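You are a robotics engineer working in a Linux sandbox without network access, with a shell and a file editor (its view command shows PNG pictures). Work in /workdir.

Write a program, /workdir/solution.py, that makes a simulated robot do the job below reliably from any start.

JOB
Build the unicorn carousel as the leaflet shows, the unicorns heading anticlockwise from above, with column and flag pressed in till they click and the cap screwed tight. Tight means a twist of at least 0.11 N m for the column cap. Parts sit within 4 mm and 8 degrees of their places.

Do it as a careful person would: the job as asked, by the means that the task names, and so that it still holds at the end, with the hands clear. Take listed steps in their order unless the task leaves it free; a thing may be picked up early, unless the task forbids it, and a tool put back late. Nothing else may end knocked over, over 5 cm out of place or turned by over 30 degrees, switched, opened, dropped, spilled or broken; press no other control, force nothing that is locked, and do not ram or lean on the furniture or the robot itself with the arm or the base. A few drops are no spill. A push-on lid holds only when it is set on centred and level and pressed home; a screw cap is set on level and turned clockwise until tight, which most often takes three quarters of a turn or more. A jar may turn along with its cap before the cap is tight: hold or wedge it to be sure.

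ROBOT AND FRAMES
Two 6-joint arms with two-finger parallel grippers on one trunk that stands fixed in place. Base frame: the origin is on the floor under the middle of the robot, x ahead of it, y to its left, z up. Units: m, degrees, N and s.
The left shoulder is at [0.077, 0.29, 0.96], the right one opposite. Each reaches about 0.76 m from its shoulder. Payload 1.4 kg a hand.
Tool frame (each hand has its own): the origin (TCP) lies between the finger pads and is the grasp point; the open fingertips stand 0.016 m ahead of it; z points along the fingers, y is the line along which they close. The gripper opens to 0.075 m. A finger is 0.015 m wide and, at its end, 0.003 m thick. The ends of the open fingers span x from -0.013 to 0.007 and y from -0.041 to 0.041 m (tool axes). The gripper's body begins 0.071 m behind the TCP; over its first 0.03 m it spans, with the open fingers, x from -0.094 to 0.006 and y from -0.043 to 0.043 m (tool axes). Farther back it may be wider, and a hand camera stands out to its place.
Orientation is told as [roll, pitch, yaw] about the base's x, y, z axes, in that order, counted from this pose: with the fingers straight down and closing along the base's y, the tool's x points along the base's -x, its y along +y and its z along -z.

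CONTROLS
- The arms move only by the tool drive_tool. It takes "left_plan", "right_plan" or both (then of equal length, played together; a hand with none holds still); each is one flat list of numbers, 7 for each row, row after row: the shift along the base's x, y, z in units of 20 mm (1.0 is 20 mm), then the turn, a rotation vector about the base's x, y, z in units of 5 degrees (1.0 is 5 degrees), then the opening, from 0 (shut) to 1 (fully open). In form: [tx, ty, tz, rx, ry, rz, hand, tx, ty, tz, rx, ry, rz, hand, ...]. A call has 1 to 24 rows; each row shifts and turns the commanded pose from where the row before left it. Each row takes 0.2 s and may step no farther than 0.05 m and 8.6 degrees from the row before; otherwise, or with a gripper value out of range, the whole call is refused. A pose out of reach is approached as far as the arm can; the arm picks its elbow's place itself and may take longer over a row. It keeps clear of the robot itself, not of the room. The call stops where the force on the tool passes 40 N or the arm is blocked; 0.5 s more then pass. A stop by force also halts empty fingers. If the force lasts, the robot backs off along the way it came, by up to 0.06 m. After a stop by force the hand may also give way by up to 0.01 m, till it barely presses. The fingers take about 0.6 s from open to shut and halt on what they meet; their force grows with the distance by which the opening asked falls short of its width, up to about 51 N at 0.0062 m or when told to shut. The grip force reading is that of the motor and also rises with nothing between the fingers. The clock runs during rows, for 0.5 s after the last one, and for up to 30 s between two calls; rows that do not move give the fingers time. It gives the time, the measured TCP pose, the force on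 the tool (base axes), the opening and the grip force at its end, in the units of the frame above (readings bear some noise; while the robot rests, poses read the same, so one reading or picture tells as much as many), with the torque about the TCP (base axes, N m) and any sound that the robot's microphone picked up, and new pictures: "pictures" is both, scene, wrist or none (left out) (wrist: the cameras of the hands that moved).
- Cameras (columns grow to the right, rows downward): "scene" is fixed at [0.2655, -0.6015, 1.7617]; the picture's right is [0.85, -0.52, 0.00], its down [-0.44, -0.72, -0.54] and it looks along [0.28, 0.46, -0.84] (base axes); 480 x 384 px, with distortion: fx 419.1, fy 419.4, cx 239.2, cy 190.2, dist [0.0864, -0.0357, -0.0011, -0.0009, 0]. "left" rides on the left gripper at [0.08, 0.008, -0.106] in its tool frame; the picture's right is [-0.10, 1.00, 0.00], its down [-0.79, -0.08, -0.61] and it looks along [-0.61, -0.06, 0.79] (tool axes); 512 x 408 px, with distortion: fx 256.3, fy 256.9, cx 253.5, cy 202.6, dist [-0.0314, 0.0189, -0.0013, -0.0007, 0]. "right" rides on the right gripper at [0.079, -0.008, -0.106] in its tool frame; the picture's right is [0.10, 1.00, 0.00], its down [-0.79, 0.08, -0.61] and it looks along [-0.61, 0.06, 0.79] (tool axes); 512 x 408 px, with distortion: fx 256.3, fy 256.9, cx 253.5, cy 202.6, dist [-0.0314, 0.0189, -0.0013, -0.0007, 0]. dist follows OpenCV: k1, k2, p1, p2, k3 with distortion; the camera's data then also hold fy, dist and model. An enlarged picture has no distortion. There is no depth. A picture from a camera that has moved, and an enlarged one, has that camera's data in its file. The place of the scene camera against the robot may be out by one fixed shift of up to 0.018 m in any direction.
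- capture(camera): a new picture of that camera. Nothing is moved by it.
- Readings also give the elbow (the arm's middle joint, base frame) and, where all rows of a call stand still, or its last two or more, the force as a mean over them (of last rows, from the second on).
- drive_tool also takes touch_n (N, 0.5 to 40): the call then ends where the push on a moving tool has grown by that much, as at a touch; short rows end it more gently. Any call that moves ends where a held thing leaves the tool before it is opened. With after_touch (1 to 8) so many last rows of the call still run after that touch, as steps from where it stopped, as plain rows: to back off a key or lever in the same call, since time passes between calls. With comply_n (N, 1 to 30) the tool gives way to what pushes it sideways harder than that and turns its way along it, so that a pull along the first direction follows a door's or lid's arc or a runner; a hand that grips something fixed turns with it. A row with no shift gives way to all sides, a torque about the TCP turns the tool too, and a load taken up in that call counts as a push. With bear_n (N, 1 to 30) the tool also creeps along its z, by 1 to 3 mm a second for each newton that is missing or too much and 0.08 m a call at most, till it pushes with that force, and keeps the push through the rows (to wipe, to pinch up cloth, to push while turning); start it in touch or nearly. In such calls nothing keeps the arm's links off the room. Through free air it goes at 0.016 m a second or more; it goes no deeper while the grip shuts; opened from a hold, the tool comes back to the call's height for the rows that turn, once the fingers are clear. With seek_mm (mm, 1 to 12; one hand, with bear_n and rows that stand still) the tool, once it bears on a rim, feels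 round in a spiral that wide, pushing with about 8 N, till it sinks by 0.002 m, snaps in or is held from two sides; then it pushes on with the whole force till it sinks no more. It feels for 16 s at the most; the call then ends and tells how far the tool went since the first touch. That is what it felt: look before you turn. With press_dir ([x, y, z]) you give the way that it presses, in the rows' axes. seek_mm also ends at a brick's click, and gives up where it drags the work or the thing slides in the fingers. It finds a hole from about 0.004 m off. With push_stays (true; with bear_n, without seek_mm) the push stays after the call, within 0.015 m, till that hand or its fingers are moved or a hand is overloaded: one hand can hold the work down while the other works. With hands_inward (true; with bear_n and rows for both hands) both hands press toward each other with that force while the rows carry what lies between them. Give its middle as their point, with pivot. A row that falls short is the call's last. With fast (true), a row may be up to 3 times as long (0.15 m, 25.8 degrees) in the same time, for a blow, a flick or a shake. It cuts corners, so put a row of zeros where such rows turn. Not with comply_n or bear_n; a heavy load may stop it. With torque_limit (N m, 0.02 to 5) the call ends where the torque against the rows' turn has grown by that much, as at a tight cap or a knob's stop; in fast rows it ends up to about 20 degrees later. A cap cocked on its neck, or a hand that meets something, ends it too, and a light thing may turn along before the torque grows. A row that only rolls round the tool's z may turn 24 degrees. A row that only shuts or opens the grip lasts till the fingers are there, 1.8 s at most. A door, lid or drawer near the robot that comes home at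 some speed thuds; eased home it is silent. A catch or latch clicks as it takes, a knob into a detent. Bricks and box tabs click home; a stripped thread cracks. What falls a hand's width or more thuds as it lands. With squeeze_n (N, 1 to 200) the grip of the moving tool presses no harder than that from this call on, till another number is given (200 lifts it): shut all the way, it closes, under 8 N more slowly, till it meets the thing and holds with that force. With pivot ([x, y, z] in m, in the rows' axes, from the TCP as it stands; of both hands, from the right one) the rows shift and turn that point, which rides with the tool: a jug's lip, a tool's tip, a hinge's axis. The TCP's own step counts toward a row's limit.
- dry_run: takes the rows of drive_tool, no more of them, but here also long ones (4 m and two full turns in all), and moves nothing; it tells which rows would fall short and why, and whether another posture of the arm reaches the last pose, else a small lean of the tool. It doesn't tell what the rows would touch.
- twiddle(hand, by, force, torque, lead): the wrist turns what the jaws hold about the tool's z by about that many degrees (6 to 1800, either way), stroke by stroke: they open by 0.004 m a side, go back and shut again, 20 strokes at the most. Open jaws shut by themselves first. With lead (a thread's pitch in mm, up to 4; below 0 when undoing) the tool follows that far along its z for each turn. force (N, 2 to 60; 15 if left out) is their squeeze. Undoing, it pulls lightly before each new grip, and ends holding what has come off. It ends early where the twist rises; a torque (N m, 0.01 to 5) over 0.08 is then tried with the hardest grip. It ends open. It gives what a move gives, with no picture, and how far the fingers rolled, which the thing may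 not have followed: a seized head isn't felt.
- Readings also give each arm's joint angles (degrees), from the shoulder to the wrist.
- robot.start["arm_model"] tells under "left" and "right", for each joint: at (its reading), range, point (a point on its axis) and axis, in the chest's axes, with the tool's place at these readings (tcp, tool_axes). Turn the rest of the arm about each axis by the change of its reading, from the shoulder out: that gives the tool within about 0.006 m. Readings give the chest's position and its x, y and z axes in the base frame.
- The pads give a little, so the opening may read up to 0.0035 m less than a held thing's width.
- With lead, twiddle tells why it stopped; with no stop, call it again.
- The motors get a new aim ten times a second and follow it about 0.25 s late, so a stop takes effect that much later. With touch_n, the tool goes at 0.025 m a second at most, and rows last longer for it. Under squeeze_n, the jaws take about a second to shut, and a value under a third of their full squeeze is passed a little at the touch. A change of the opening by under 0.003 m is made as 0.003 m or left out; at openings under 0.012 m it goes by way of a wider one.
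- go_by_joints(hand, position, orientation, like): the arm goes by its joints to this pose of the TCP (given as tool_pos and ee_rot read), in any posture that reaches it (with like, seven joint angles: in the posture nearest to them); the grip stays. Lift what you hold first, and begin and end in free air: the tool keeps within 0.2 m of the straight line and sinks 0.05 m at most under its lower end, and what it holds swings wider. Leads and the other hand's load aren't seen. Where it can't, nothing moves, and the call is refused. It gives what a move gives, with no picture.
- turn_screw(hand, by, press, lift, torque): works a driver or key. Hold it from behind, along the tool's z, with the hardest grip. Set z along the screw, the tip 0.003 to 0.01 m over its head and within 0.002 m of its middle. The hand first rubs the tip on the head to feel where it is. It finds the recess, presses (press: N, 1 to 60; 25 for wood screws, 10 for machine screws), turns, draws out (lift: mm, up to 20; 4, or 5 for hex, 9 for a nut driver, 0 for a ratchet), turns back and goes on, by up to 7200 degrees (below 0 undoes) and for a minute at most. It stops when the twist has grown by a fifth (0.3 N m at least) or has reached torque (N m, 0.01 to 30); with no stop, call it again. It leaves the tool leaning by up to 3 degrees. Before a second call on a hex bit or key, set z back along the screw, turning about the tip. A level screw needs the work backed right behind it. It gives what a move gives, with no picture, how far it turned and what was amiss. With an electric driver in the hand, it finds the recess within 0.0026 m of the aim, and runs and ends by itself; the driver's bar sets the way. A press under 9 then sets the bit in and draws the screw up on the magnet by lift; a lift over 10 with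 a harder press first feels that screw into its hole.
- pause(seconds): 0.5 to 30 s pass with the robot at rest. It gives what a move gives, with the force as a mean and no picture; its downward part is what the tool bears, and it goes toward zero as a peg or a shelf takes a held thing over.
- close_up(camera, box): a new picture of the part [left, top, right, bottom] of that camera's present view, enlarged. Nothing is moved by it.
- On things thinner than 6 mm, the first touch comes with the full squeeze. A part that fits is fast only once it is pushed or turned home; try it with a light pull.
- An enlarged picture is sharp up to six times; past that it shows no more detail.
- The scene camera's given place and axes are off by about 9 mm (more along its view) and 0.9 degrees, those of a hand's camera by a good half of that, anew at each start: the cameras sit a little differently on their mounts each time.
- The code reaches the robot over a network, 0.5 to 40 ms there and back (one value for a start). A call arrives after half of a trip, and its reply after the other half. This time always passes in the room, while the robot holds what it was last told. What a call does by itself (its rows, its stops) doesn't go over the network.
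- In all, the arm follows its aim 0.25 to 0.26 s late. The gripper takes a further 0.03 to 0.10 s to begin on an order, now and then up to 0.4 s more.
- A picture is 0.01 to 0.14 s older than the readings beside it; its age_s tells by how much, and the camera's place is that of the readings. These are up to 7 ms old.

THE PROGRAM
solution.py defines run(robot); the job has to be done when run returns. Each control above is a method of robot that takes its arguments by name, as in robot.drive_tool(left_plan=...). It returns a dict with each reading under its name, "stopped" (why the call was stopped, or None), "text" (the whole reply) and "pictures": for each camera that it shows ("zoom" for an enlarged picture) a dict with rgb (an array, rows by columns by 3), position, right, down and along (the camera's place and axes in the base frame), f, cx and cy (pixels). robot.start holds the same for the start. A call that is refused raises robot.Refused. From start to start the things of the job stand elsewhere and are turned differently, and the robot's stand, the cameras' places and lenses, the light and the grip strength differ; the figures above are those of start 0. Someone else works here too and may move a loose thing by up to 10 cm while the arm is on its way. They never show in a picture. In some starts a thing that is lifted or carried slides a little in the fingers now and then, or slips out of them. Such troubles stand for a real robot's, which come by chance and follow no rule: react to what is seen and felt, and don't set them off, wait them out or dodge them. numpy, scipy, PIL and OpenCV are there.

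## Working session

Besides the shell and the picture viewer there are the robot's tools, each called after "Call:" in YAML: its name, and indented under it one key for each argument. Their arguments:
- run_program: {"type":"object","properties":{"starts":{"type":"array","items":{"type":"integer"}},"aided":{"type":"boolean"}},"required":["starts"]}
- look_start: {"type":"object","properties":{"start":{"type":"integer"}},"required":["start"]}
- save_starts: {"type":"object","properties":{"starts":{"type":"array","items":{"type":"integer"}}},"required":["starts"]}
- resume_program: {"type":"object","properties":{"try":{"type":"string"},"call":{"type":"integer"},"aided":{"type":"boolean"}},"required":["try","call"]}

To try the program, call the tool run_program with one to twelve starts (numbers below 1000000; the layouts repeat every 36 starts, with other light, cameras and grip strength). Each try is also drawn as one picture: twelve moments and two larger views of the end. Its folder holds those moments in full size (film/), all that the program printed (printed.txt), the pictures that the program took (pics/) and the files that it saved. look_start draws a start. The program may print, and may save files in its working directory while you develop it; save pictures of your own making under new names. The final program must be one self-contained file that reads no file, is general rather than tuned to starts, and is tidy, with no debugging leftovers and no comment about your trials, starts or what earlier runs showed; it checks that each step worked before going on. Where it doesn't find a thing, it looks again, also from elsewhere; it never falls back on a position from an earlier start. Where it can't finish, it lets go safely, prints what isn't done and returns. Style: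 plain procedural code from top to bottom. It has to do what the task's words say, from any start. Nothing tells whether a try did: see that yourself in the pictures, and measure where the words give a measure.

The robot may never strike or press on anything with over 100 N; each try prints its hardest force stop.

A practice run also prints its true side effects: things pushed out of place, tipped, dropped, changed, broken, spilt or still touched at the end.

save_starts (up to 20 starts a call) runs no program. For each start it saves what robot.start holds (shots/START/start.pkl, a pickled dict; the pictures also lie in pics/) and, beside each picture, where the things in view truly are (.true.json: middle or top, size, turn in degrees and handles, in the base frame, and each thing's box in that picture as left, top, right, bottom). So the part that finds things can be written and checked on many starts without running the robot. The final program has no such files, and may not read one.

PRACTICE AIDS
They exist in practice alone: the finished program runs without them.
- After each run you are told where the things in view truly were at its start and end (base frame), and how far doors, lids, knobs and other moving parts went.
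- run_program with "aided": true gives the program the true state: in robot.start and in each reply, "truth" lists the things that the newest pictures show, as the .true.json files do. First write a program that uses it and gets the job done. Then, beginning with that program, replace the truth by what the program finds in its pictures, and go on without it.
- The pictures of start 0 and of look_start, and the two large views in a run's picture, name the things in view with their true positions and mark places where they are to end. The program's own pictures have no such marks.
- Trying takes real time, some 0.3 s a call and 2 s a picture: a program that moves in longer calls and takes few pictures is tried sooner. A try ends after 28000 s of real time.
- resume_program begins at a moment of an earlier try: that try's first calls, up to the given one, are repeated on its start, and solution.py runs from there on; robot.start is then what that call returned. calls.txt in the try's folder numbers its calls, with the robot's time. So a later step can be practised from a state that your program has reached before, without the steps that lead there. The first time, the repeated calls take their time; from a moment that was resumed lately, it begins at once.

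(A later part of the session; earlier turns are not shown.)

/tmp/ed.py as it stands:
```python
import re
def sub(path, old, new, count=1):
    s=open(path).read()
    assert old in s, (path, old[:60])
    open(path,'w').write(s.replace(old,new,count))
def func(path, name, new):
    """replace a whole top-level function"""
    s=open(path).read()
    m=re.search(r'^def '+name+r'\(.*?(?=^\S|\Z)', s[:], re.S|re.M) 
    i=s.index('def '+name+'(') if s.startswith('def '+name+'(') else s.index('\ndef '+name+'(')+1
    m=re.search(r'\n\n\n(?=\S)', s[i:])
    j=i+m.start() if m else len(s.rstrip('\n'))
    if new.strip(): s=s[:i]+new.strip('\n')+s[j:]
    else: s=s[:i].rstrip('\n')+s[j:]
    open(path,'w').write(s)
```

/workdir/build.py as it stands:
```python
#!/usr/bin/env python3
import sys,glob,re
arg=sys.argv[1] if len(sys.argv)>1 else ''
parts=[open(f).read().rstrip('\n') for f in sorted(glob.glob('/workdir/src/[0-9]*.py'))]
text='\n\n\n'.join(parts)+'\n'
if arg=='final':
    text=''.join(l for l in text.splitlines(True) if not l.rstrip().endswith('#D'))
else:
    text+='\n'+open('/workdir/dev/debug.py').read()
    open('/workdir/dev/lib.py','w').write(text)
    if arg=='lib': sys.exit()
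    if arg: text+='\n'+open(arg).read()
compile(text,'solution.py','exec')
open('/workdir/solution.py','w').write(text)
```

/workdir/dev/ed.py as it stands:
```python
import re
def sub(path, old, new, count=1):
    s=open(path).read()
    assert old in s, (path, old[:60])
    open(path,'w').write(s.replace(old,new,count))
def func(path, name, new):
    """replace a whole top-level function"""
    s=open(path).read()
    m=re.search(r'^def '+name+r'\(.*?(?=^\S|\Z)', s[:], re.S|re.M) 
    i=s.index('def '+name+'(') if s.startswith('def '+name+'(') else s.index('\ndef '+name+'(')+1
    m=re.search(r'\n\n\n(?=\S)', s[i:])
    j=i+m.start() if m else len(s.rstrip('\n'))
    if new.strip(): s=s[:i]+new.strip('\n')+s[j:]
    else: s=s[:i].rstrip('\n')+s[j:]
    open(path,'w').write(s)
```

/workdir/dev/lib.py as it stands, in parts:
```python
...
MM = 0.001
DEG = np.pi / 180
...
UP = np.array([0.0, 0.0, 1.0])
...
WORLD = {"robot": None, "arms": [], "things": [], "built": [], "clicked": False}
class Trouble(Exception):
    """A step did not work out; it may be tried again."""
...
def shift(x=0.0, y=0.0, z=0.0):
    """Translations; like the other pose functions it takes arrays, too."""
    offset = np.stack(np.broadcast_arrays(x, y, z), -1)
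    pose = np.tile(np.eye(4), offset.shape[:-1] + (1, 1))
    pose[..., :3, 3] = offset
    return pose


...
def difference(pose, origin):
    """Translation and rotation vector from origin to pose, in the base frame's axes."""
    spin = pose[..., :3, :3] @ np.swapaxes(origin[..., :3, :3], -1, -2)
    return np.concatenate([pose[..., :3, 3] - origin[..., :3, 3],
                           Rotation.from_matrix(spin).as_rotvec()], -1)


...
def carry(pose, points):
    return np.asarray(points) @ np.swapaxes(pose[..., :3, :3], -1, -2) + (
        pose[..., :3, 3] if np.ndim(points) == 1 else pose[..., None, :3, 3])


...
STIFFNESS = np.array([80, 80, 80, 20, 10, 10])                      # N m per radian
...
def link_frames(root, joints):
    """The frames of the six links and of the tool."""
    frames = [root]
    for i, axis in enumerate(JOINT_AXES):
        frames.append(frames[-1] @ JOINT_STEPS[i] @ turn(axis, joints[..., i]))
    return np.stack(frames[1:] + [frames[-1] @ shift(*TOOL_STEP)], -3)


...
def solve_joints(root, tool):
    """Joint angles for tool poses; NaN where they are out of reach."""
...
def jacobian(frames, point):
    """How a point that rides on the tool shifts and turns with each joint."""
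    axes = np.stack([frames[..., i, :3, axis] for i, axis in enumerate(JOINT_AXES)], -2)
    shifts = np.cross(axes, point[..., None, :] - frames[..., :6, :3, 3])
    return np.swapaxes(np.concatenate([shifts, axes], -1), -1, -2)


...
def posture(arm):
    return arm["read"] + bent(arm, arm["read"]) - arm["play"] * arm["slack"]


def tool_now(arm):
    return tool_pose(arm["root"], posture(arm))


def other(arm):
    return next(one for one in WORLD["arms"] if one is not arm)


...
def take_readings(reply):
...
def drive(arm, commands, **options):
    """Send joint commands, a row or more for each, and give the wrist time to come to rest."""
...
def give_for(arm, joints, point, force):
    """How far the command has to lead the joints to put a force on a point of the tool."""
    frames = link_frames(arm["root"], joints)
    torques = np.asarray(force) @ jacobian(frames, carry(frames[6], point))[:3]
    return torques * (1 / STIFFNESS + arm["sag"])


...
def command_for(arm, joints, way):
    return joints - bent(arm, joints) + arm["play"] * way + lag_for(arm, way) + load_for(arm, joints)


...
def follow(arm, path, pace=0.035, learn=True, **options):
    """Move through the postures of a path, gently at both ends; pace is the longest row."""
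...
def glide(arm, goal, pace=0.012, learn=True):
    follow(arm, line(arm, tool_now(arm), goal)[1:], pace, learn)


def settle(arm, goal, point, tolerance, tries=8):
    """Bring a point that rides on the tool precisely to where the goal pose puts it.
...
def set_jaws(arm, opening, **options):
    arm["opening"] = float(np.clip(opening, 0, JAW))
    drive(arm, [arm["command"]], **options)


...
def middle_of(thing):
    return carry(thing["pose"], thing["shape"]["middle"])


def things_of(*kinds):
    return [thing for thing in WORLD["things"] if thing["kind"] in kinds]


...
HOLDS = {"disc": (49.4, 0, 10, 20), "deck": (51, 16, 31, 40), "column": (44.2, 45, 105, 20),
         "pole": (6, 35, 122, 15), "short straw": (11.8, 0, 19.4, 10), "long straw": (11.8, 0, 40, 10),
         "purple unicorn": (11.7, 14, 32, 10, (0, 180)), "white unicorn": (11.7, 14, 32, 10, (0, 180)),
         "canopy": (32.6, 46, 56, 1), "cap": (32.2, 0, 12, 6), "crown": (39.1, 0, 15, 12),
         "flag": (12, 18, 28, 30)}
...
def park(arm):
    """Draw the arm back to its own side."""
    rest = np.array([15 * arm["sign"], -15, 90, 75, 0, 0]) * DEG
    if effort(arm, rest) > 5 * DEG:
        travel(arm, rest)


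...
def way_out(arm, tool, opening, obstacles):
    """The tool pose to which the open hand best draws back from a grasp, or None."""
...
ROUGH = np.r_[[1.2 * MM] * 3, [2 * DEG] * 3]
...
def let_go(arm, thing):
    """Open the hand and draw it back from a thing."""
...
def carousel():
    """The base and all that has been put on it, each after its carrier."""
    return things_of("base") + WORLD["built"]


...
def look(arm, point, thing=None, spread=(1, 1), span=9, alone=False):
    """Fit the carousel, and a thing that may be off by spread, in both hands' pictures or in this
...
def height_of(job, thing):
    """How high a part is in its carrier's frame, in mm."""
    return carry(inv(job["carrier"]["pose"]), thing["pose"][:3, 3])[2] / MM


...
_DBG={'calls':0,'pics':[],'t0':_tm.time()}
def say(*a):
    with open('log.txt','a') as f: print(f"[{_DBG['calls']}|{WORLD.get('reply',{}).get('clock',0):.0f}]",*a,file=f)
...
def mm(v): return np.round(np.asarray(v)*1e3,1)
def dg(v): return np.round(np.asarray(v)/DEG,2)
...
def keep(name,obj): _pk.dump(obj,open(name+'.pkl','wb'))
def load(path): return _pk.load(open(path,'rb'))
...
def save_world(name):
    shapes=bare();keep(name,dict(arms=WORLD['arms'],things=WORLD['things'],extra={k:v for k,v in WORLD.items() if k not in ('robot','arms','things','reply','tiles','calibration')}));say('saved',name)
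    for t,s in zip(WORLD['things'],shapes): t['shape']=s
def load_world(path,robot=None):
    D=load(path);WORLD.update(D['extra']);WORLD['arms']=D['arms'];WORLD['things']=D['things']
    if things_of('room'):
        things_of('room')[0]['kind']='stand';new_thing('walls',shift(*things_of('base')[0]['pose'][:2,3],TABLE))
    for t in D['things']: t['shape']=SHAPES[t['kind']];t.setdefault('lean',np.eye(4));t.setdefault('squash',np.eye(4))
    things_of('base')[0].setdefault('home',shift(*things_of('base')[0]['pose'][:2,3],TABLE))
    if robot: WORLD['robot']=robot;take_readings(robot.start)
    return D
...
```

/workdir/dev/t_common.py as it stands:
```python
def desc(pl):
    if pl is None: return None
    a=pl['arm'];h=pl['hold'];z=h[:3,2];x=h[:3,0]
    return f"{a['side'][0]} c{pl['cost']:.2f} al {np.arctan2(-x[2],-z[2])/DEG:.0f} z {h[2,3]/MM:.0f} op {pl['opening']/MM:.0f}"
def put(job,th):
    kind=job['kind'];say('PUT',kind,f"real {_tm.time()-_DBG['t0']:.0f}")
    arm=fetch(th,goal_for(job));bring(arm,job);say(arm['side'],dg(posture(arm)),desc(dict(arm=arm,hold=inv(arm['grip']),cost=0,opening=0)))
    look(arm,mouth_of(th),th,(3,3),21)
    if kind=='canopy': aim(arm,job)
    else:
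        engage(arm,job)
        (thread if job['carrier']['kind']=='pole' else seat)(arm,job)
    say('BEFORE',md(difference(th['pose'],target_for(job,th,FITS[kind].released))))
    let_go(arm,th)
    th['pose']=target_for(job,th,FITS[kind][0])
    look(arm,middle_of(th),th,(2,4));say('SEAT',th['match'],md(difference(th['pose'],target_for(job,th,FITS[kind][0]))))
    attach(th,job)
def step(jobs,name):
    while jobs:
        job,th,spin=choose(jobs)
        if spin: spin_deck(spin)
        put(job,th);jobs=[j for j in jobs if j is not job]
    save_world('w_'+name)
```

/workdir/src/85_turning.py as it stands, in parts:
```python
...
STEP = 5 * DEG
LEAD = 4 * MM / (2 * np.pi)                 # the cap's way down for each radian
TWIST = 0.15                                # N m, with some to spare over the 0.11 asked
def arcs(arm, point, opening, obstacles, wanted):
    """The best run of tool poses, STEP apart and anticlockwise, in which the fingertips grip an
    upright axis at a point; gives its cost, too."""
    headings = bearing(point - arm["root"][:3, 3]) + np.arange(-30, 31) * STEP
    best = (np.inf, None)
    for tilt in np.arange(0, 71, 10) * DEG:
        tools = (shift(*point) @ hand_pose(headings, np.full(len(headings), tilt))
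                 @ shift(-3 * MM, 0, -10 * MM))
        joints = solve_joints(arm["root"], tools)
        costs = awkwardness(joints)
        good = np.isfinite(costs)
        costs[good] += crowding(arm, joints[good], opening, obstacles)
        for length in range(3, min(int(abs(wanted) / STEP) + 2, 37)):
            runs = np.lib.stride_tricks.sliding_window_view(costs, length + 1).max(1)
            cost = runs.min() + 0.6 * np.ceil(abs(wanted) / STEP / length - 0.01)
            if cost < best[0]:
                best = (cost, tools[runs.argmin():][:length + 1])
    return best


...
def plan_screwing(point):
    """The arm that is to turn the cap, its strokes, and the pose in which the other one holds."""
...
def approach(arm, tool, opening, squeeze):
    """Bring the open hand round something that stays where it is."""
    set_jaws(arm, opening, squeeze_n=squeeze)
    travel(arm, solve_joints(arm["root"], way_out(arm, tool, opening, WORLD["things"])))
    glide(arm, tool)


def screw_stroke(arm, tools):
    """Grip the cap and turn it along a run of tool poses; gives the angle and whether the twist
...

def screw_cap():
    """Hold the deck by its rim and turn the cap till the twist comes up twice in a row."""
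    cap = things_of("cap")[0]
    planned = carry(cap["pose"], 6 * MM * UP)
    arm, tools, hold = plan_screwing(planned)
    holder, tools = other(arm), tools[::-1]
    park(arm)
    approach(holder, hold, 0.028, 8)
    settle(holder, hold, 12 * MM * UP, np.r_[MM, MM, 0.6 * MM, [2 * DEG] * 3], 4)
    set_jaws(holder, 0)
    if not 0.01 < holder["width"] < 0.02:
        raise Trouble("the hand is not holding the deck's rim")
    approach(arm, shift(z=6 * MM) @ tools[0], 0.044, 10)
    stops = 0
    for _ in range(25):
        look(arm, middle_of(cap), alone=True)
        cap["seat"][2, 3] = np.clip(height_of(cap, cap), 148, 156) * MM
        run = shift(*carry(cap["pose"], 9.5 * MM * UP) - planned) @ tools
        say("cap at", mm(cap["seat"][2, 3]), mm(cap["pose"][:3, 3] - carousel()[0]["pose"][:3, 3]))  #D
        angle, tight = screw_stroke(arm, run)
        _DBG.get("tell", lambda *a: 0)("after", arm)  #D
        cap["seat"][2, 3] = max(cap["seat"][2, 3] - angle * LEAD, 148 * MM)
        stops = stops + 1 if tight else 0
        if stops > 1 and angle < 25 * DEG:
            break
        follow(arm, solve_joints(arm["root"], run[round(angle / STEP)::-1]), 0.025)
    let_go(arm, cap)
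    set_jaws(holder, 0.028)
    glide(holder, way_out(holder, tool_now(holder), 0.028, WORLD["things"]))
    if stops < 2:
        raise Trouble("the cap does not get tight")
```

```bash
cd /workdir; cat > dev/t_y.py <<'E'
def run(robot):
    load_world('/workdir/runs/044_start5/w_cap.pkl',robot)
    cap = things_of("cap")[0]
    planned = carry(cap["pose"], 6 * MM * UP)
    arm, tools, hold = plan_screwing(planned)
    holder, tools = other(arm), tools[::-1]
    park(arm)
    approach(holder, hold, 0.028, 40)
    settle(holder, hold, 12 * MM * UP, np.r_[MM, MM, 0.6 * MM, [2 * DEG] * 3], 4)
    tell('before',arm)
    set_jaws(holder, 0)
    tell('pinched',arm);say(mm(holder['width']),dg(posture(holder)))
    approach(arm, shift(z=6 * MM) @ tools[0], 0.044, 20)
    for k in range(6):
        look(arm, middle_of(cap), alone=True)
        cap["seat"][2, 3] = np.clip(height_of(cap, cap), 148, 156) * MM
        run = shift(*carry(cap["pose"], 9.5 * MM * UP) - planned) @ tools
        say("cap at", mm(cap["seat"][2, 3]))
        if k==5: break
        if k==4: run=run[:19]
        angle, tight = screw_stroke(arm, run)
        tell("after", arm)
        cap["seat"][2, 3] -= angle * LEAD
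        follow(arm, solve_joints(arm["root"], run[round(angle / STEP)::-1]), 0.025)
    save_world('w_near');keep('plan',(arm['side'],run))
    settle(arm, run[0], np.zeros(3), ROUGH, 2)
    set_jaws(arm, 0)
    start=tool_now(arm)
    sinking = shift(z=-MM - np.arange(len(run)) * STEP * LEAD)
    path=solve_joints(arm["root"], sinking @ run)
    for k in range(2,23,2):
        follow(arm,path[k-1:k+1],0.012,False)
        say(k*5,dg(difference(tool_now(arm),start)[5]),arm['wrench'],holder['wrench'],mm(arm['width']))
        tell('  ',arm)
E
sed -i 's/^LEAD = 4 \* MM/LEAD = 3.2 * MM/' src/85_turning.py
cat >> dev/t_common.py <<'E'
def tell(tag,arm):
    T=WORLD['robot'].capture(camera='scene');_DBG['calls']+=1;L=T.get('truth');L=L['things'] if isinstance(L,dict) else L
    d={t['name']:t for t in L}
    say(tag,*[f"{n[-4:]} {np.round(np.array(d[n]['centre'])*1000).astype(int)} {d[n]['yaw']:.0f} t{d[n].get('tilt')}" for n in ('column cap','carousel deck','carousel base') if n in d])
E
cat dev/t_common.py dev/t_y.py > /tmp/t.py; ./build.py /tmp/t.py
```

```text
(no output)
```

Call:
resume_program:
  try: "044_start5"
  call: 903
  aided: true

```text
start 5: the program crashed; ended at 1978 s after 94 calls; force stops 0; side effects: merry deck is still touched; merry cap is still touched; picture: runs/048_start5/film.png
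truly, at the start (base frame, m): carousel base middle [0.47, -0.022, 0.763], turned -72.0 degrees; bearing disc middle [0.449, -0.552, 0.745], turned 178.0 degrees; carousel deck middle [0.598, -0.414, 0.764], turned 131.0 degrees; carousel pole middle [0.427, -0.277, 0.811], turned -90.0 degrees; long straw middle [0.625, -0.027, 0.76], turned -78.0 degrees; foam unicorn middle [0.382, 0.332, 0.779], turned 175.0 degrees; carousel pole middle [0.427, -0.327, 0.811], turned -90.0 degrees; short straw middle [0.625, -0.132, 0.749], turned 160.0 degrees; foam unicorn middle [0.377, 0.282, 0.779], turned 175.0 degrees; carousel pole middle [0.427, -0.377, 0.811], turned -90.0 degrees; long straw middle [0.437, -0.454, 0.769], turned 39.0 degrees; foam unicorn middle [0.372, 0.232, 0.779], turned 175.0 degrees; carousel pole middle [0.427, -0.427, 0.811], turned -90.0 degrees; short straw middle [0.401, -0.173, 0.749], turned -17.0 degrees; foam unicorn middle [0.367, 0.182, 0.779], turned 175.0 degrees; striped canopy middle [0.582, 0.334, 0.774], turned -23.0 degrees
truly, at the end (base frame, m): carousel base middle [0.492, -0.041, 0.763], turned -74.0 degrees; carousel deck middle [0.492, -0.041, 0.788], turned -166.0 degrees; carousel pole middle [0.504, -0.092, 0.839], turned 29.0 degrees; long straw middle [0.438, -0.054, 0.807], turned 82.0 degrees; foam unicorn middle [0.543, -0.021, 0.845], turned 107.0 degrees; short straw middle [0.478, 0.014, 0.796], turned 55.0 degrees; foam unicorn middle [0.476, 0.014, 0.821], turned -166.0 degrees; carousel pole middle [0.437, -0.053, 0.837], turned 48.0 degrees; long straw middle [0.545, -0.025, 0.809], turned 146.0 degrees; foam unicorn middle [0.438, -0.054, 0.843], turned -76.0 degrees; carousel pole middle [0.476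, 0.015, 0.836], turned -178.0 degrees; striped canopy middle [0.489, -0.038, 0.91], turned -122.0 degrees; striped column middle [0.49, -0.039, 0.869], turned -61.0 degrees; column cap middle [0.488, -0.037, 0.952], turned 5.0 degrees; roof flag middle [0.602, 0.103, 0.747], turned 125.0 degrees; carousel second parts board middle [0.49, -0.351, 0.753], turned -90.0 degrees
Traceback (most recent call last):
  File "solution.py", line 2501, in run
    follow(arm,path[k-1:k+1],0.012,False)
    ~~~~~~^^^^^^^^^^^^^^^^^^^^^^^^^^^^^^^
  File "solution.py", line 318, in follow
    drive(arm, commands, **options)
    ~~~~~^^^^^^^^^^^^^^^^^^^^^^^^^^
  File "solution.py", line 270, in drive
    raise Stopped(f"the {arm['side']} arm was stopped: {reply['stopped']}")
<run_path>.Stopped: the left arm was stopped: stopped in row 10 (left hand): the held thing left the tool; the commanded pose is now the measured one
```

```bash
cd /workdir; ./lg 048 "axle" 200 | tail -50
```

```text
[0|1731] screwing left 3.2 25 70.0
[9|1755] before  cap [469 -23 956] -68 t0 deck [469 -23 787] -137 t0 base [470 -23 763] -72 t0
[11|1757] pinched  cap [469 -18 957] -68 t1 deck [470 -22 788] -137 t1 base [470 -23 763] -72 t0
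[11|1757] 14.6 [  6.13  60.76 118.33 -61.68 -63.26  66.57]
[15|1765] cap at 155.5
[22|1792] screw 120.16 False 31.9 0.05 [ 0.4  0.5 -0.3] 14.6
[24|1794] after  cap [472 -16 956] 172 t2 deck [470 -23 788] -138 t2 base [470 -23 763] -72 t0
[27|1803] cap at 153.5
[33|1826] screw 119.29 False 31.3 0.1 [-0.3  0.7 -0.6] 14.6
[35|1828] after  cap [471 -20 955] 53 t1 deck [470 -23 788] -138 t1 base [470 -23 763] -72 t0
[38|1837] cap at 153.1
[45|1864] screw 119.47 False 31.3 0.11 [ 0.   0.1 -0.5] 14.6
[47|1866] after  cap [471 -19 954] -66 t1 deck [470 -23 788] -139 t1 base [470 -23 763] -72 t0
[50|1875] cap at 152.2
[57|1903] screw 119.06 False 31.6 0.11 [0.5 0.  0.5] 14.6
[59|1904] after  cap [472 -19 953] 176 t1 deck [470 -23 788] -139 t1 base [470 -23 763] -72 t0
[62|1914] cap at 150.8
[68|1934] screw 89.03 False 31.9 0.12 [-0.3 -0.7 -0.4] 14.6
[70|1936] after  cap [472 -21 952] 88 t1 deck [470 -23 788] -139 t1 base [470 -23 763] -72 t0
[73|1943] cap at 149.8
[73|1943] saved w_near
[76|1952] 10 -8.77 [ 3.   -6.5   0.1  -0.05 -0.01  0.12] [ 0.   -0.3   0.    0.18  0.05  0.01] 31.3
[77|1952]     cap [472 -22 952] 79 t1 deck [470 -23 788] -140 t1 base [470 -23 763] -72 t0
[78|1955] 20 -18.64 [ 1.7  -2.6  -0.9  -0.15 -0.05  0.1 ] [ 1.5  -0.5   0.1   0.2   0.04 -0.01] 31.3
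[79|1955]     cap [472 -22 952] 69 t1 deck [470 -23 788] -140 t1 base [470 -23 763] -72 t0
[80|1957] 30 -28.57 [ 2.2  -4.2   0.5  -0.02  0.06  0.11] [-0.1   0.3  -0.6   0.17  0.03 -0.02] 31.3
[81|1957]     cap [473 -23 951] 60 t1 deck [470 -23 788] -140 t1 base [470 -23 763] -72 t0
[82|1960] 40 -38.58 [ 2.7  -5.3  -0.6  -0.04  0.13  0.12] [-0.1   0.   -0.2   0.13  0.03 -0.04] 31.3
[83|1960]     cap [473 -23 951] 50 t1 deck [470 -24 788] -140 t1 base [470 -23 763] -72 t0
[84|1963] 50 -48.08 [ 3.   -3.8  -0.4  -0.01  0.09  0.13] [ 0.3  -0.2   0.4   0.17  0.05 -0.06] 31.3
[85|1963]     cap [473 -23 951] 41 t1 deck [471 -24 788] -140 t1 base [470 -24 763] -72 t0
[86|1965] 60 -57.82 [ 2.3  -1.7   1.    0.04  0.06  0.2 ] [-0.5  -0.1   1.6   0.1   0.07 -0.1 ] 30.7
[87|1965]     cap [477 -25 951] 33 t2 deck [473 -25 788] -142 t1 base [472 -25 763] -72 t0
[88|1968] 70 -67.73 [-4.6   2.4   0.5  -0.09 -0.04  0.22] [-0.2  -0.3  -0.5   0.08  0.05 -0.05] 30.7
[89|1968]     cap [478 -26 951] 26 t1 deck [477 -27 788] -146 t1 base [477 -27 763] -72 t0
[90|1971] 80 -77.39 [-5.4   1.5  -1.   -0.03 -0.07  0.25] [-0.6   0.2  -0.9   0.01  0.   -0.08] 30.7
[91|1971]     cap [479 -26 952] 17 t2 deck [482 -31 788] -153 t2 base [482 -31 763] -72 t0
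[92|1974] 90 -87.1 [-3.4   1.7   0.9   0.03 -0.05  0.27] [-1.6  -0.9  -0.1   0.08 -0.04 -0.06] 30.7
[93|1974]     cap [480 -28 952] 10 t4 deck [487 -36 789] -161 t4 base [487 -36 763] -73 t0
[94|1978] EVENT left ['stopped in row 10 (left hand): the held thing left the tool; the commanded pose is now the measured one']
```

```bash
cd /workdir; ls runs/047_start5 runs/048_start5; cat runs/048_start5/calls.txt | tail -3 | cut -c1-300
```

```text
runs/047_start5:
calls.txt
film
film.png
fit
log.txt
pics
printed.txt
solution.py

runs/048_start5:
calls.txt
film
film.png
log.txt
pics
plan.pkl
printed.txt
solution.py
w_near.pkl
995 1973.9 s drive_tool
996 1974.0 s capture
997 1977.6 s drive_tool
```

```bash
cd /workdir; python3 - <<'E'
import re
s=open('dev/t_common.py').read()
s=s[:s.index('def tell(')]
s+='''def tell(tag,arm,names=('column cap','striped column','carousel deck','carousel base')):
    T=WORLD['robot'].capture(camera='scene');_DBG['calls']+=1;L=T.get('truth');L=L['things'] if isinstance(L,dict) else L
    d={t['name']:t for t in L}
    say(tag,*[f"{n[-4:]} {np.round(np.array(d[n]['centre'])*1000).astype(int)} {d[n]['yaw']} t{d[n].get('tilt')}" for n in names if n in d])
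'''
open('dev/t_common.py','w').write(s)
E
cat > dev/t_y.py <<'E'
def axial(arm):
    r=-tool_now(arm)[:3,:3]@np.array([3*MM,0,10*MM])
    return arm['wrench'][5]+np.cross(r,arm['wrench'][:3])[2]
def pressed(arm,path,force):
    return path+np.array([give_for(arm,q,np.array([3*MM,0,10*MM]),-force*UP) for q in path])
def go(arm,a,b,force,**o):
    way=np.sign(b-a)*(abs(b-a)>0.2*DEG)
    rows=[a+(b-a)*t for t in (.25,.5,.75,1)]
    drive(arm,[command_for(arm,q,way)+give_for(arm,q,np.array([3*MM,0,10*MM]),-force*UP) for q in rows],**o)
def run(robot):
    load_world('/workdir/runs/048_start5/w_near.pkl',robot)
    side,run=load('/workdir/runs/048_start5/plan.pkl')
    arm=[a for a in WORLD['arms'] if a['side']==side][0];holder=other(arm)
    sinking = shift(z=-MM - np.arange(len(run)) * STEP * LEAD)
    path=solve_joints(arm["root"], sinking @ run)
    base=[]
    for k in range(2,23,2):
        go(arm,path[k-2],path[k],0);base.append(axial(arm))
    say('free',np.array(base))
    follow(arm,path[22::-1],0.025)
    settle(arm, run[0], np.zeros(3), ROUGH, 2)
    set_jaws(arm, 0, squeeze_n=30)
    start=tool_now(arm);tell('  ',arm)
    for k in range(2,23,2):
        go(arm,path[k-2],path[k],min(4*k/2,10))
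        say(k*5,dg(difference(tool_now(arm),start)[5]),f"T {axial(arm):.3f} {axial(arm)-base[k//2-1]:.3f}",arm['wrench'],holder['wrench'][5],mm(arm['width']))
        tell('  ',arm)
E
cat dev/t_common.py dev/t_y.py > /tmp/t.py; ./build.py /tmp/t.py
```

```text
(no output)
```

Call:
resume_program:
  try: "048_start5"
  call: 976
  aided: true

```text
start 5: the program ran to its end; ended at 1995 s after 38 calls; force stops 0; side effects: merry deck is still touched; merry cap is still touched; picture: runs/049_start5/film.png
truly, at the start (base frame, m): carousel base middle [0.47, -0.022, 0.763], turned -72.0 degrees; bearing disc middle [0.449, -0.552, 0.745], turned 178.0 degrees; carousel deck middle [0.598, -0.414, 0.764], turned 131.0 degrees; carousel pole middle [0.427, -0.277, 0.811], turned -90.0 degrees; long straw middle [0.625, -0.027, 0.76], turned -78.0 degrees; foam unicorn middle [0.382, 0.332, 0.779], turned 175.0 degrees; carousel pole middle [0.427, -0.327, 0.811], turned -90.0 degrees; short straw middle [0.625, -0.132, 0.749], turned 160.0 degrees; foam unicorn middle [0.377, 0.282, 0.779], turned 175.0 degrees; carousel pole middle [0.427, -0.377, 0.811], turned -90.0 degrees; long straw middle [0.437, -0.454, 0.769], turned 39.0 degrees; foam unicorn middle [0.372, 0.232, 0.779], turned 175.0 degrees; carousel pole middle [0.427, -0.427, 0.811], turned -90.0 degrees; short straw middle [0.401, -0.173, 0.749], turned -17.0 degrees; foam unicorn middle [0.367, 0.182, 0.779], turned 175.0 degrees; striped canopy middle [0.582, 0.334, 0.774], turned -23.0 degrees
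truly, at the end (base frame, m): carousel base middle [0.47, -0.023, 0.763], turned -72.0 degrees; carousel deck middle [0.471, -0.024, 0.788], turned -141.0 degrees; carousel pole middle [0.508, -0.066, 0.837], turned 54.0 degrees; long straw middle [0.428, -0.059, 0.807], turned 107.0 degrees; foam unicorn middle [0.514, 0.014, 0.843], turned 132.0 degrees; short straw middle [0.436, 0.021, 0.797], turned 81.0 degrees; foam unicorn middle [0.435, 0.02, 0.822], turned -140.0 degrees; carousel pole middle [0.428, -0.058, 0.837], turned 73.0 degrees; long straw middle [0.514, 0.012, 0.807], turned 170.0 degrees; foam unicorn middle [0.429, -0.059, 0.844], turned -52.0 degrees; carousel pole middle [0.436, 0.022, 0.837], turned -156.0 degrees; foam unicorn middle [0.508, -0.066, 0.822], turned 41.0 degrees; striped canopy middle [0.473, -0.032, 0.91], turned -140.0 degrees; striped column middle [0.472, -0.028, 0.87], turned -84.0 degrees; column cap middle [0.473, -0.034, 0.952], turned -20.0 degrees; roof flag middle [0.602, 0.103, 0.747], turned 125.0 degrees
```

```bash
cd /workdir; ./lg 049 "axle" 200 | tail -50
```

```text
[11|1962] free [0.13 0.12 0.15 0.13 0.1  0.06 0.08 0.11 0.12 0.13 0.15]
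[16|1975]     cap [470 -21 952] 88.0 t1 lumn [470 -22 869] -35.0 t1 deck [470 -23 788] -139.0 t1 base [470 -23 763] -72.0 t0
[17|1977] 10 -9.64 T 0.161 0.026 [ 1.1  -4.8   3.    0.09  0.05  0.12] 0.0 31.3
[18|1977]     cap [470 -20 952] 78.0 t1 lumn [470 -21 869] -35.0 t1 deck [470 -23 788] -139.0 t1 base [470 -23 763] -72.0 t0
[19|1978] 20 -19.58 T 0.154 0.034 [ 0.9  -4.    5.9   0.12 -0.07  0.12] -0.03 31.3
[20|1978]     cap [471 -20 951] 69.0 t1 lumn [471 -21 869] -35.0 t1 deck [470 -23 788] -139.0 t1 base [470 -23 763] -72.0 t0
[21|1980] 30 -29.65 T 0.139 -0.008 [-0.2  -2.2   8.    0.13 -0.06  0.12] 0.02 31.3
[22|1980]     cap [472 -21 951] 59.0 t1 lumn [471 -22 869] -35.0 t1 deck [471 -23 788] -140.0 t1 base [470 -23 763] -72.0 t0
[23|1982] 40 -39.32 T 0.153 0.028 [ 1.3  -0.8   7.6   0.1  -0.06  0.15] -0.03 31.3
[24|1982]     cap [473 -21 951] 49.0 t1 lumn [472 -22 869] -35.0 t1 deck [471 -23 788] -140.0 t1 base [470 -23 763] -72.0 t0
[25|1984] 50 -48.67 T 0.209 0.111 [ 1.7  -2.    6.9   0.04 -0.06  0.2 ] -0.08 31.3
[26|1984]     cap [473 -22 951] 40.0 t1 lumn [472 -22 869] -36.0 t1 deck [471 -23 788] -140.0 t1 base [470 -23 763] -72.0 t0
[27|1986] 60 -58.7 T 0.239 0.184 [ 1.8  -1.2   6.9  -0.01 -0.07  0.24] -0.1 31.3
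[28|1986]     cap [474 -22 951] 30.0 t1 lumn [472 -23 869] -36.0 t1 deck [471 -23 788] -140.0 t1 base [470 -23 763] -72.0 t0
[29|1988] EVENT left ['heard: pop']
[29|1988] 70 -68.98 T 0.132 0.055 [-3.1   1.1   7.9  -0.11 -0.08  0.12] 0.03 31.3
[30|1988]     cap [478 -30 952] 20.0 t4 lumn [474 -26 870] -45.0 t4 deck [471 -23 788] -140.0 t1 base [470 -23 763] -72.0 t0
[31|1989] 80 -78.95 T 0.139 0.027 [-3.8   1.6   8.1  -0.1  -0.09  0.12] -0.04 31.3
[32|1989]     cap [478 -32 952] 10.0 t4 lumn [474 -27 870] -55.0 t4 deck [471 -23 788] -140.0 t1 base [470 -23 763] -72.0 t0
[33|1991] 90 -89.14 T 0.146 0.023 [-4.    1.4   7.3  -0.2  -0.04  0.12] 0.03 31.3
[34|1991]     cap [476 -33 952] 0.0 t4 lumn [473 -28 870] -65.0 t4 deck [471 -24 788] -140.0 t1 base [470 -23 763] -72.0 t0
[35|1993] 100 -99.3 T 0.109 -0.020 [-3.7   0.6   7.9  -0.14  0.01  0.08] -0.01 31.3
[36|1993]     cap [475 -34 952] -10.0 t4 lumn [473 -28 870] -75.0 t4 deck [471 -24 788] -141.0 t1 base [470 -23 763] -72.0 t0
[37|1995] 110 -109.23 T 0.201 0.050 [-5.    1.1   7.9  -0.13  0.    0.16] -0.01 31.3
[38|1995]     cap [473 -34 952] -20.0 t4 lumn [472 -28 870] -84.0 t4 deck [471 -24 788] -141.0 t0 base [470 -23 763] -72.0 t0
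```

```bash
cd /workdir; cat > /tmp/e.py <<'E'
import sys; sys.path.insert(0,'/workdir/dev')
from ed import *
P='/workdir/src/85_turning.py'
sub(P,'shift(-3 * MM, 0, -10 * MM))','shift(-3 * MM, 0, -7 * MM))')
func(P,'screw_stroke','''def screw_stroke(arm, tools, press, idle):
    """Turn along a run of tool poses, step by step and pressing down, till the twist has come up.

    Gives, for each step, the moment about the axis. The joints' friction shows in it, so idle
    lists the moments of earlier strokes that met no resistance.
    """
    cap, moments, strained = things_of("cap")[0], [], 0
    path = solve_joints(arm["root"], shift(z=-np.arange(len(tools)) * STEP * LEAD) @ tools)
    axis = carry(inv(tools[0]), carry(cap["pose"], 9.5 * MM * UP))
    anchor, way = path[0], np.zeros(6)
    for k, joints in enumerate(path[1:]):
        moving = abs(joints - anchor) > 0.2 * DEG
        way, anchor = np.where(moving, np.sign(joints - anchor), way), np.where(moving, joints, anchor)
        give = give_for(arm, joints, axis, -press * UP)
        drive(arm, [command_for(arm, one, way) + give for one in ((path[k] + joints) / 2, joints, joints, joints)])
        lever = tool_now(arm)[:3, :3] @ axis
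        moments.append(arm["wrench"][5] - np.cross(lever, arm["wrench"][:3])[2])
        excess = moments[-1] - np.median(idle, 0)[k] if idle else 0
        if excess > 0.06: _DBG.get("tell", lambda *a: 0)(f"  {k} {excess:.3f}", arm)  #D
        strained = strained + 1 if excess > 0.06 else 0
        if excess > TWIST or strained > 3:
            break
    say("moments", np.round(1000 * (np.array(moments) - (np.median(idle, 0)[:len(moments)] if idle else 0))).astype(int), mm(arm["width"]))  #D
    return moments
''')
func(P,'screw_cap','''def screw_cap():
    """Hold the deck by its rim and turn the cap till the twist that it takes is enough."""
    cap = things_of("cap")[0]
    planned = carry(cap["pose"], 6 * MM * UP)
    arm, tools, hold = plan_screwing(planned)
    holder, tools = other(arm), tools[::-1]
    park(arm)
    approach(holder, hold, 0.028, 40)
    settle(holder, hold, 12 * MM * UP, np.r_[MM, MM, 0.6 * MM, [2 * DEG] * 3], 4)
    set_jaws(holder, 0)
    if not 0.01 < holder["width"] < 0.02:
        raise Trouble("the hand is not holding the deck's rim")
    approach(arm, shift(z=6 * MM) @ tools[0], 0.044, 30)
    idle, press, reached = [], 2, 0
    while reached < TWIST and press < 6 and len(idle) < 1200 * DEG / (len(tools) * STEP):
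        look(arm, middle_of(cap), alone=True)
        cap["seat"][2, 3] = np.clip(height_of(cap, cap), 148, 156) * MM
        run = shift(*carry(cap["pose"], 9.5 * MM * UP) - planned) @ tools
        say("cap at", mm(cap["seat"][2, 3]), mm(cap["pose"][:3, 3] - carousel()[0]["pose"][:3, 3]))  #D
        settle(arm, run[0], np.zeros(3), ROUGH, 2)
        if idle:
            set_jaws(arm, 0)
            if abs(arm["width"] / MM - HOLDS["cap"][0]) > 4:
                raise Trouble("the hand is not holding the cap properly")
        moments = screw_stroke(arm, run, press * bool(idle), idle)
        _DBG.get("tell", lambda *a: 0)("after", arm)  #D
        if idle:
            cap["seat"][2, 3] -= len(moments) * STEP * LEAD
            reached = moments[-1] - np.median(idle, 0)[len(moments) - 1]
        if len(moments) == len(run) - 1:
            idle.append(moments)
        else:
            press += 1.5
        drive(arm, [command_for(arm, posture(arm), np.zeros(6))])
        set_jaws(arm, 0.044)
        _DBG.get("tell", lambda *a: 0)("open", arm)  #D
        if reached < TWIST:
            follow(arm, solve_joints(arm["root"], run[len(moments)::-1]), 0.025)
    let_go(arm, cap)
    set_jaws(holder, 0.028)
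    glide(holder, way_out(holder, tool_now(holder), 0.028, WORLD["things"]))
    if reached < TWIST:
        raise Trouble("the cap does not get tight")
''')
E
python3 /tmp/e.py; cat > dev/t_y.py <<'E'
def run(robot):
    load_world('/workdir/runs/044_start5/w_cap.pkl',robot);_DBG['tell']=tell
    try:
        screw_cap();tell('end',None);save_world('w_tight')
    except Trouble as e: print('TROUBLE',e)
E
cat dev/t_common.py dev/t_y.py > /tmp/t.py; ./build.py /tmp/t.py
```

```text
(no output)
```

Call:
resume_program:
  try: "044_start5"
  call: 903
  aided: true

```text
start 5: the program ran to its end; ended at 1884 s after 83 calls; force stops 0; side effects: merry deck is still touched; picture: runs/050_start5/film.png
truly, at the start (base frame, m): carousel base middle [0.47, -0.022, 0.763], turned -72.0 degrees; bearing disc middle [0.449, -0.552, 0.745], turned 178.0 degrees; carousel deck middle [0.598, -0.414, 0.764], turned 131.0 degrees; carousel pole middle [0.427, -0.277, 0.811], turned -90.0 degrees; long straw middle [0.625, -0.027, 0.76], turned -78.0 degrees; foam unicorn middle [0.382, 0.332, 0.779], turned 175.0 degrees; carousel pole middle [0.427, -0.327, 0.811], turned -90.0 degrees; short straw middle [0.625, -0.132, 0.749], turned 160.0 degrees; foam unicorn middle [0.377, 0.282, 0.779], turned 175.0 degrees; carousel pole middle [0.427, -0.377, 0.811], turned -90.0 degrees; long straw middle [0.437, -0.454, 0.769], turned 39.0 degrees; foam unicorn middle [0.372, 0.232, 0.779], turned 175.0 degrees; carousel pole middle [0.427, -0.427, 0.811], turned -90.0 degrees; short straw middle [0.401, -0.173, 0.749], turned -17.0 degrees; foam unicorn middle [0.367, 0.182, 0.779], turned 175.0 degrees; striped canopy middle [0.582, 0.334, 0.774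], turned -23.0 degrees
truly, at the end (base frame, m): carousel base middle [0.47, -0.022, 0.763], turned -72.0 degrees; bearing disc middle [0.47, -0.023, 0.767], turned -175.0 degrees; carousel deck middle [0.47, -0.022, 0.789], turned -137.0 degrees; carousel pole middle [0.509, -0.056, 0.841], turned 57.0 degrees; long straw middle [0.429, -0.058, 0.811], turned 110.0 degrees; foam unicorn middle [0.511, 0.026, 0.842], turned 132.0 degrees; short straw middle [0.432, 0.021, 0.795], turned 84.0 degrees; foam unicorn middle [0.431, 0.022, 0.821], turned -136.0 degrees; carousel pole middle [0.429, -0.055, 0.841], turned 76.0 degrees; long straw middle [0.511, 0.019, 0.806], turned 170.0 degrees; foam unicorn middle [0.43, -0.055, 0.847], turned -48.0 degrees; carousel pole middle [0.432, 0.025, 0.836], turned -154.0 degrees; foam unicorn middle [0.51, -0.057, 0.826], turned 42.0 degrees; striped canopy middle [0.471, -0.012, 0.91], turned -93.0 degrees; striped column middle [0.47, -0.016, 0.87], turned -33.0 degrees; column cap middle [0.47, -0.01, 0.957], turned 172.0 degrees
TROUBLE the carousel is not as it was
```

```bash
cd /workdir; ./lg 050 "axle" 200 | tail -50
```

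```text
[0|1731] screwing left 3.2 25 70.0
[13|1765] cap at 155.8 [  0.2   6.2 204.8]
[39|1812] moments [ 90 100  86 119 101  77  83  99 103  96  35  77  45  58  78 127 125  82 112 152 129 108 109 107] 43.7
[40|1812] after  cap [469 -13 957] -68.0 t3 lumn [469 -17 870] -33.0 t3 deck [470 -22 789] -137.0 t3 base [470 -23 763] -72.0 t0
[43|1814] open  cap [469 -13 957] -68.0 t3 lumn [469 -17 870] -33.0 t3 deck [470 -22 789] -137.0 t3 base [470 -23 763] -72.0 t0
[46|1824] cap at 155.6 [ -0.2   8.7 204.6]
[56|1841]   5 0.065  cap [468 -10 957] -98.0 t4 lumn [469 -16 870] -33.0 t4 deck [470 -22 789] -137.0 t4 base [470 -22 763] -72.0 t0
[63|1851]   11 0.069  cap [469 -10 957] -129.0 t4 lumn [470 -16 870] -33.0 t4 deck [470 -22 789] -137.0 t4 base [470 -22 763] -72.0 t0
[66|1855]   13 0.061  cap [472 -10 957] -138.0 t4 lumn [471 -16 870] -33.0 t4 deck [470 -22 789] -137.0 t4 base [470 -22 763] -72.0 t0
[76|1872] moments [ 14  49  31 -13  -9  65  53 -10  -3  34  55  69  49  61  59  -8  10  20  27 -40  12  50 -22  50] 31.6
[77|1872] after  cap [475 -12 956] 171.0 t4 lumn [473 -17 870] -33.0 t4 deck [470 -22 789] -138.0 t4 base [470 -22 763] -72.0 t0
[80|1875] open  cap [474 -12 956] 171.0 t4 lumn [472 -17 870] -33.0 t4 deck [470 -22 789] -138.0 t4 base [470 -22 763] -72.0 t0
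```

```bash
cd /workdir; cat > dev/t_y.py <<'E'
PT=np.array([3*MM,0,10*MM])
def axial(arm,n=4):
    out=[]
    for i in range(n):
        if i: take_readings(WORLD['robot'].pause(seconds=0.5));_DBG['calls']+=1
        out.append(arm['wrench'][5]-np.cross(tool_now(arm)[:3,:3]@PT,arm['wrench'][:3])[2])
    return np.array(out)
def go(arm,a,b,force,T=0):
    way=np.sign(b-a)*(abs(b-a)>0.2*DEG)
    def ff(q):
        fr=link_frames(arm['root'],q);J=jacobian(fr,carry(fr[6],PT))
        return (np.r_[0,0,-force,0,0,-T]@J)*(1/STIFFNESS+arm['sag'])
    drive(arm,[command_for(arm,q,way)+ff(q) for q in ((a+b)/2,b)])
def run(robot):
    load_world('/workdir/runs/048_start5/w_near.pkl',robot)
    side,run=load('/workdir/runs/048_start5/plan.pkl')
    arm=[a for a in WORLD['arms'] if a['side']==side][0];holder=other(arm)
    set_jaws(holder,0.024);tell('free',arm);set_jaws(holder,0,squeeze_n=15);tell('pinched',arm)
    cap=things_of('cap')[0];was=cap['pose'][:3,3].copy()
    look(arm, middle_of(cap), alone=True);run=shift(*(cap['pose'][:3,3]-was))@run;say(mm(cap['pose'][:3,3]-was))
    sinking = shift(z=- np.arange(len(run)) * STEP * LEAD)
    path=solve_joints(arm["root"], sinking @ run)
    base=[]
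    settle(arm, run[0], np.zeros(3), ROUGH, 2)
    for k in range(1,19):
        go(arm,path[k-1],path[k],0);base.append(axial(arm))
    base=np.array(base);say('free',np.round(base.mean(1)*1000),'white',base.std(1,ddof=1).mean());base=base.mean(1)
    follow(arm,path[18::-1],0.025)
    settle(arm, run[0], np.zeros(3), ROUGH, 2)
    set_jaws(arm, 0, squeeze_n=30)
    start=tool_now(arm);tell('  ',arm);T=0
    for k in range(1,19):
        go(arm,path[k-1],path[k],min(2*k,4),T if T>0.05 else 0)
        T=axial(arm).mean()-base[k-1]
        tell(f"{k*5} {dg(difference(tool_now(arm),start)[5]):.0f} T {T:.3f} h {holder['wrench'][5]}",arm)
        if T>0.3: break
    set_jaws(arm,0.044);set_jaws(holder,0.028);tell('end',arm)
E
cat dev/t_common.py dev/t_y.py > /tmp/t.py; ./build.py /tmp/t.py
```

```text
(no output)
```

Call:
resume_program:
  try: "048_start5"
  call: 976
  aided: true

```text
start 5: the program ran to its end; ended at 2126 s after 177 calls; force stops 0; side effects: merry canopy is still touched; picture: runs/051_start5/film.png
truly, at the start (base frame, m): carousel base middle [0.47, -0.022, 0.763], turned -72.0 degrees; bearing disc middle [0.449, -0.552, 0.745], turned 178.0 degrees; carousel deck middle [0.598, -0.414, 0.764], turned 131.0 degrees; carousel pole middle [0.427, -0.277, 0.811], turned -90.0 degrees; long straw middle [0.625, -0.027, 0.76], turned -78.0 degrees; foam unicorn middle [0.382, 0.332, 0.779], turned 175.0 degrees; carousel pole middle [0.427, -0.327, 0.811], turned -90.0 degrees; short straw middle [0.625, -0.132, 0.749], turned 160.0 degrees; foam unicorn middle [0.377, 0.282, 0.779], turned 175.0 degrees; carousel pole middle [0.427, -0.377, 0.811], turned -90.0 degrees; long straw middle [0.437, -0.454, 0.769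], turned 39.0 degrees; foam unicorn middle [0.372, 0.232, 0.779], turned 175.0 degrees; carousel pole middle [0.427, -0.427, 0.811], turned -90.0 degrees; short straw middle [0.401, -0.173, 0.749], turned -17.0 degrees; foam unicorn middle [0.367, 0.182, 0.779], turned 175.0 degrees; striped canopy middle [0.582, 0.334, 0.774], turned -23.0 degrees
truly, at the end (base frame, m): carousel base middle [0.478, -0.028, 0.763], turned -73.0 degrees; carousel deck middle [0.478, -0.028, 0.787], turned -155.0 degrees; carousel pole middle [0.502, -0.079, 0.837], turned 40.0 degrees; long straw middle [0.428, -0.052, 0.807], turned 93.0 degrees; foam unicorn middle [0.529, 0.001, 0.843], turned 118.0 degrees; short straw middle [0.455, 0.023, 0.796], turned 68.0 degrees; foam unicorn middle [0.454, 0.023, 0.822], turned -153.0 degrees; carousel pole middle [0.428, -0.051, 0.837], turned 60.0 degrees; long straw middle [0.529, -0.003, 0.807], turned 157.0 degrees; foam unicorn middle [0.429, -0.052, 0.843], turned -65.0 degrees; carousel pole middle [0.455, 0.023, 0.837], turned -170.0 degrees; short straw middle [0.502, -0.079, 0.796], turned 103.0 degrees; foam unicorn middle [0.503, -0.078, 0.822], turned 27.0 degrees; striped canopy middle [0.478, -0.028, 0.909], turned -110.0 degrees; roof crown middle [0.516, -0.146, 0.752], turned -143.0 degrees; striped column middle [0.478, -0.028, 0.869], turned -50.0 degrees
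```

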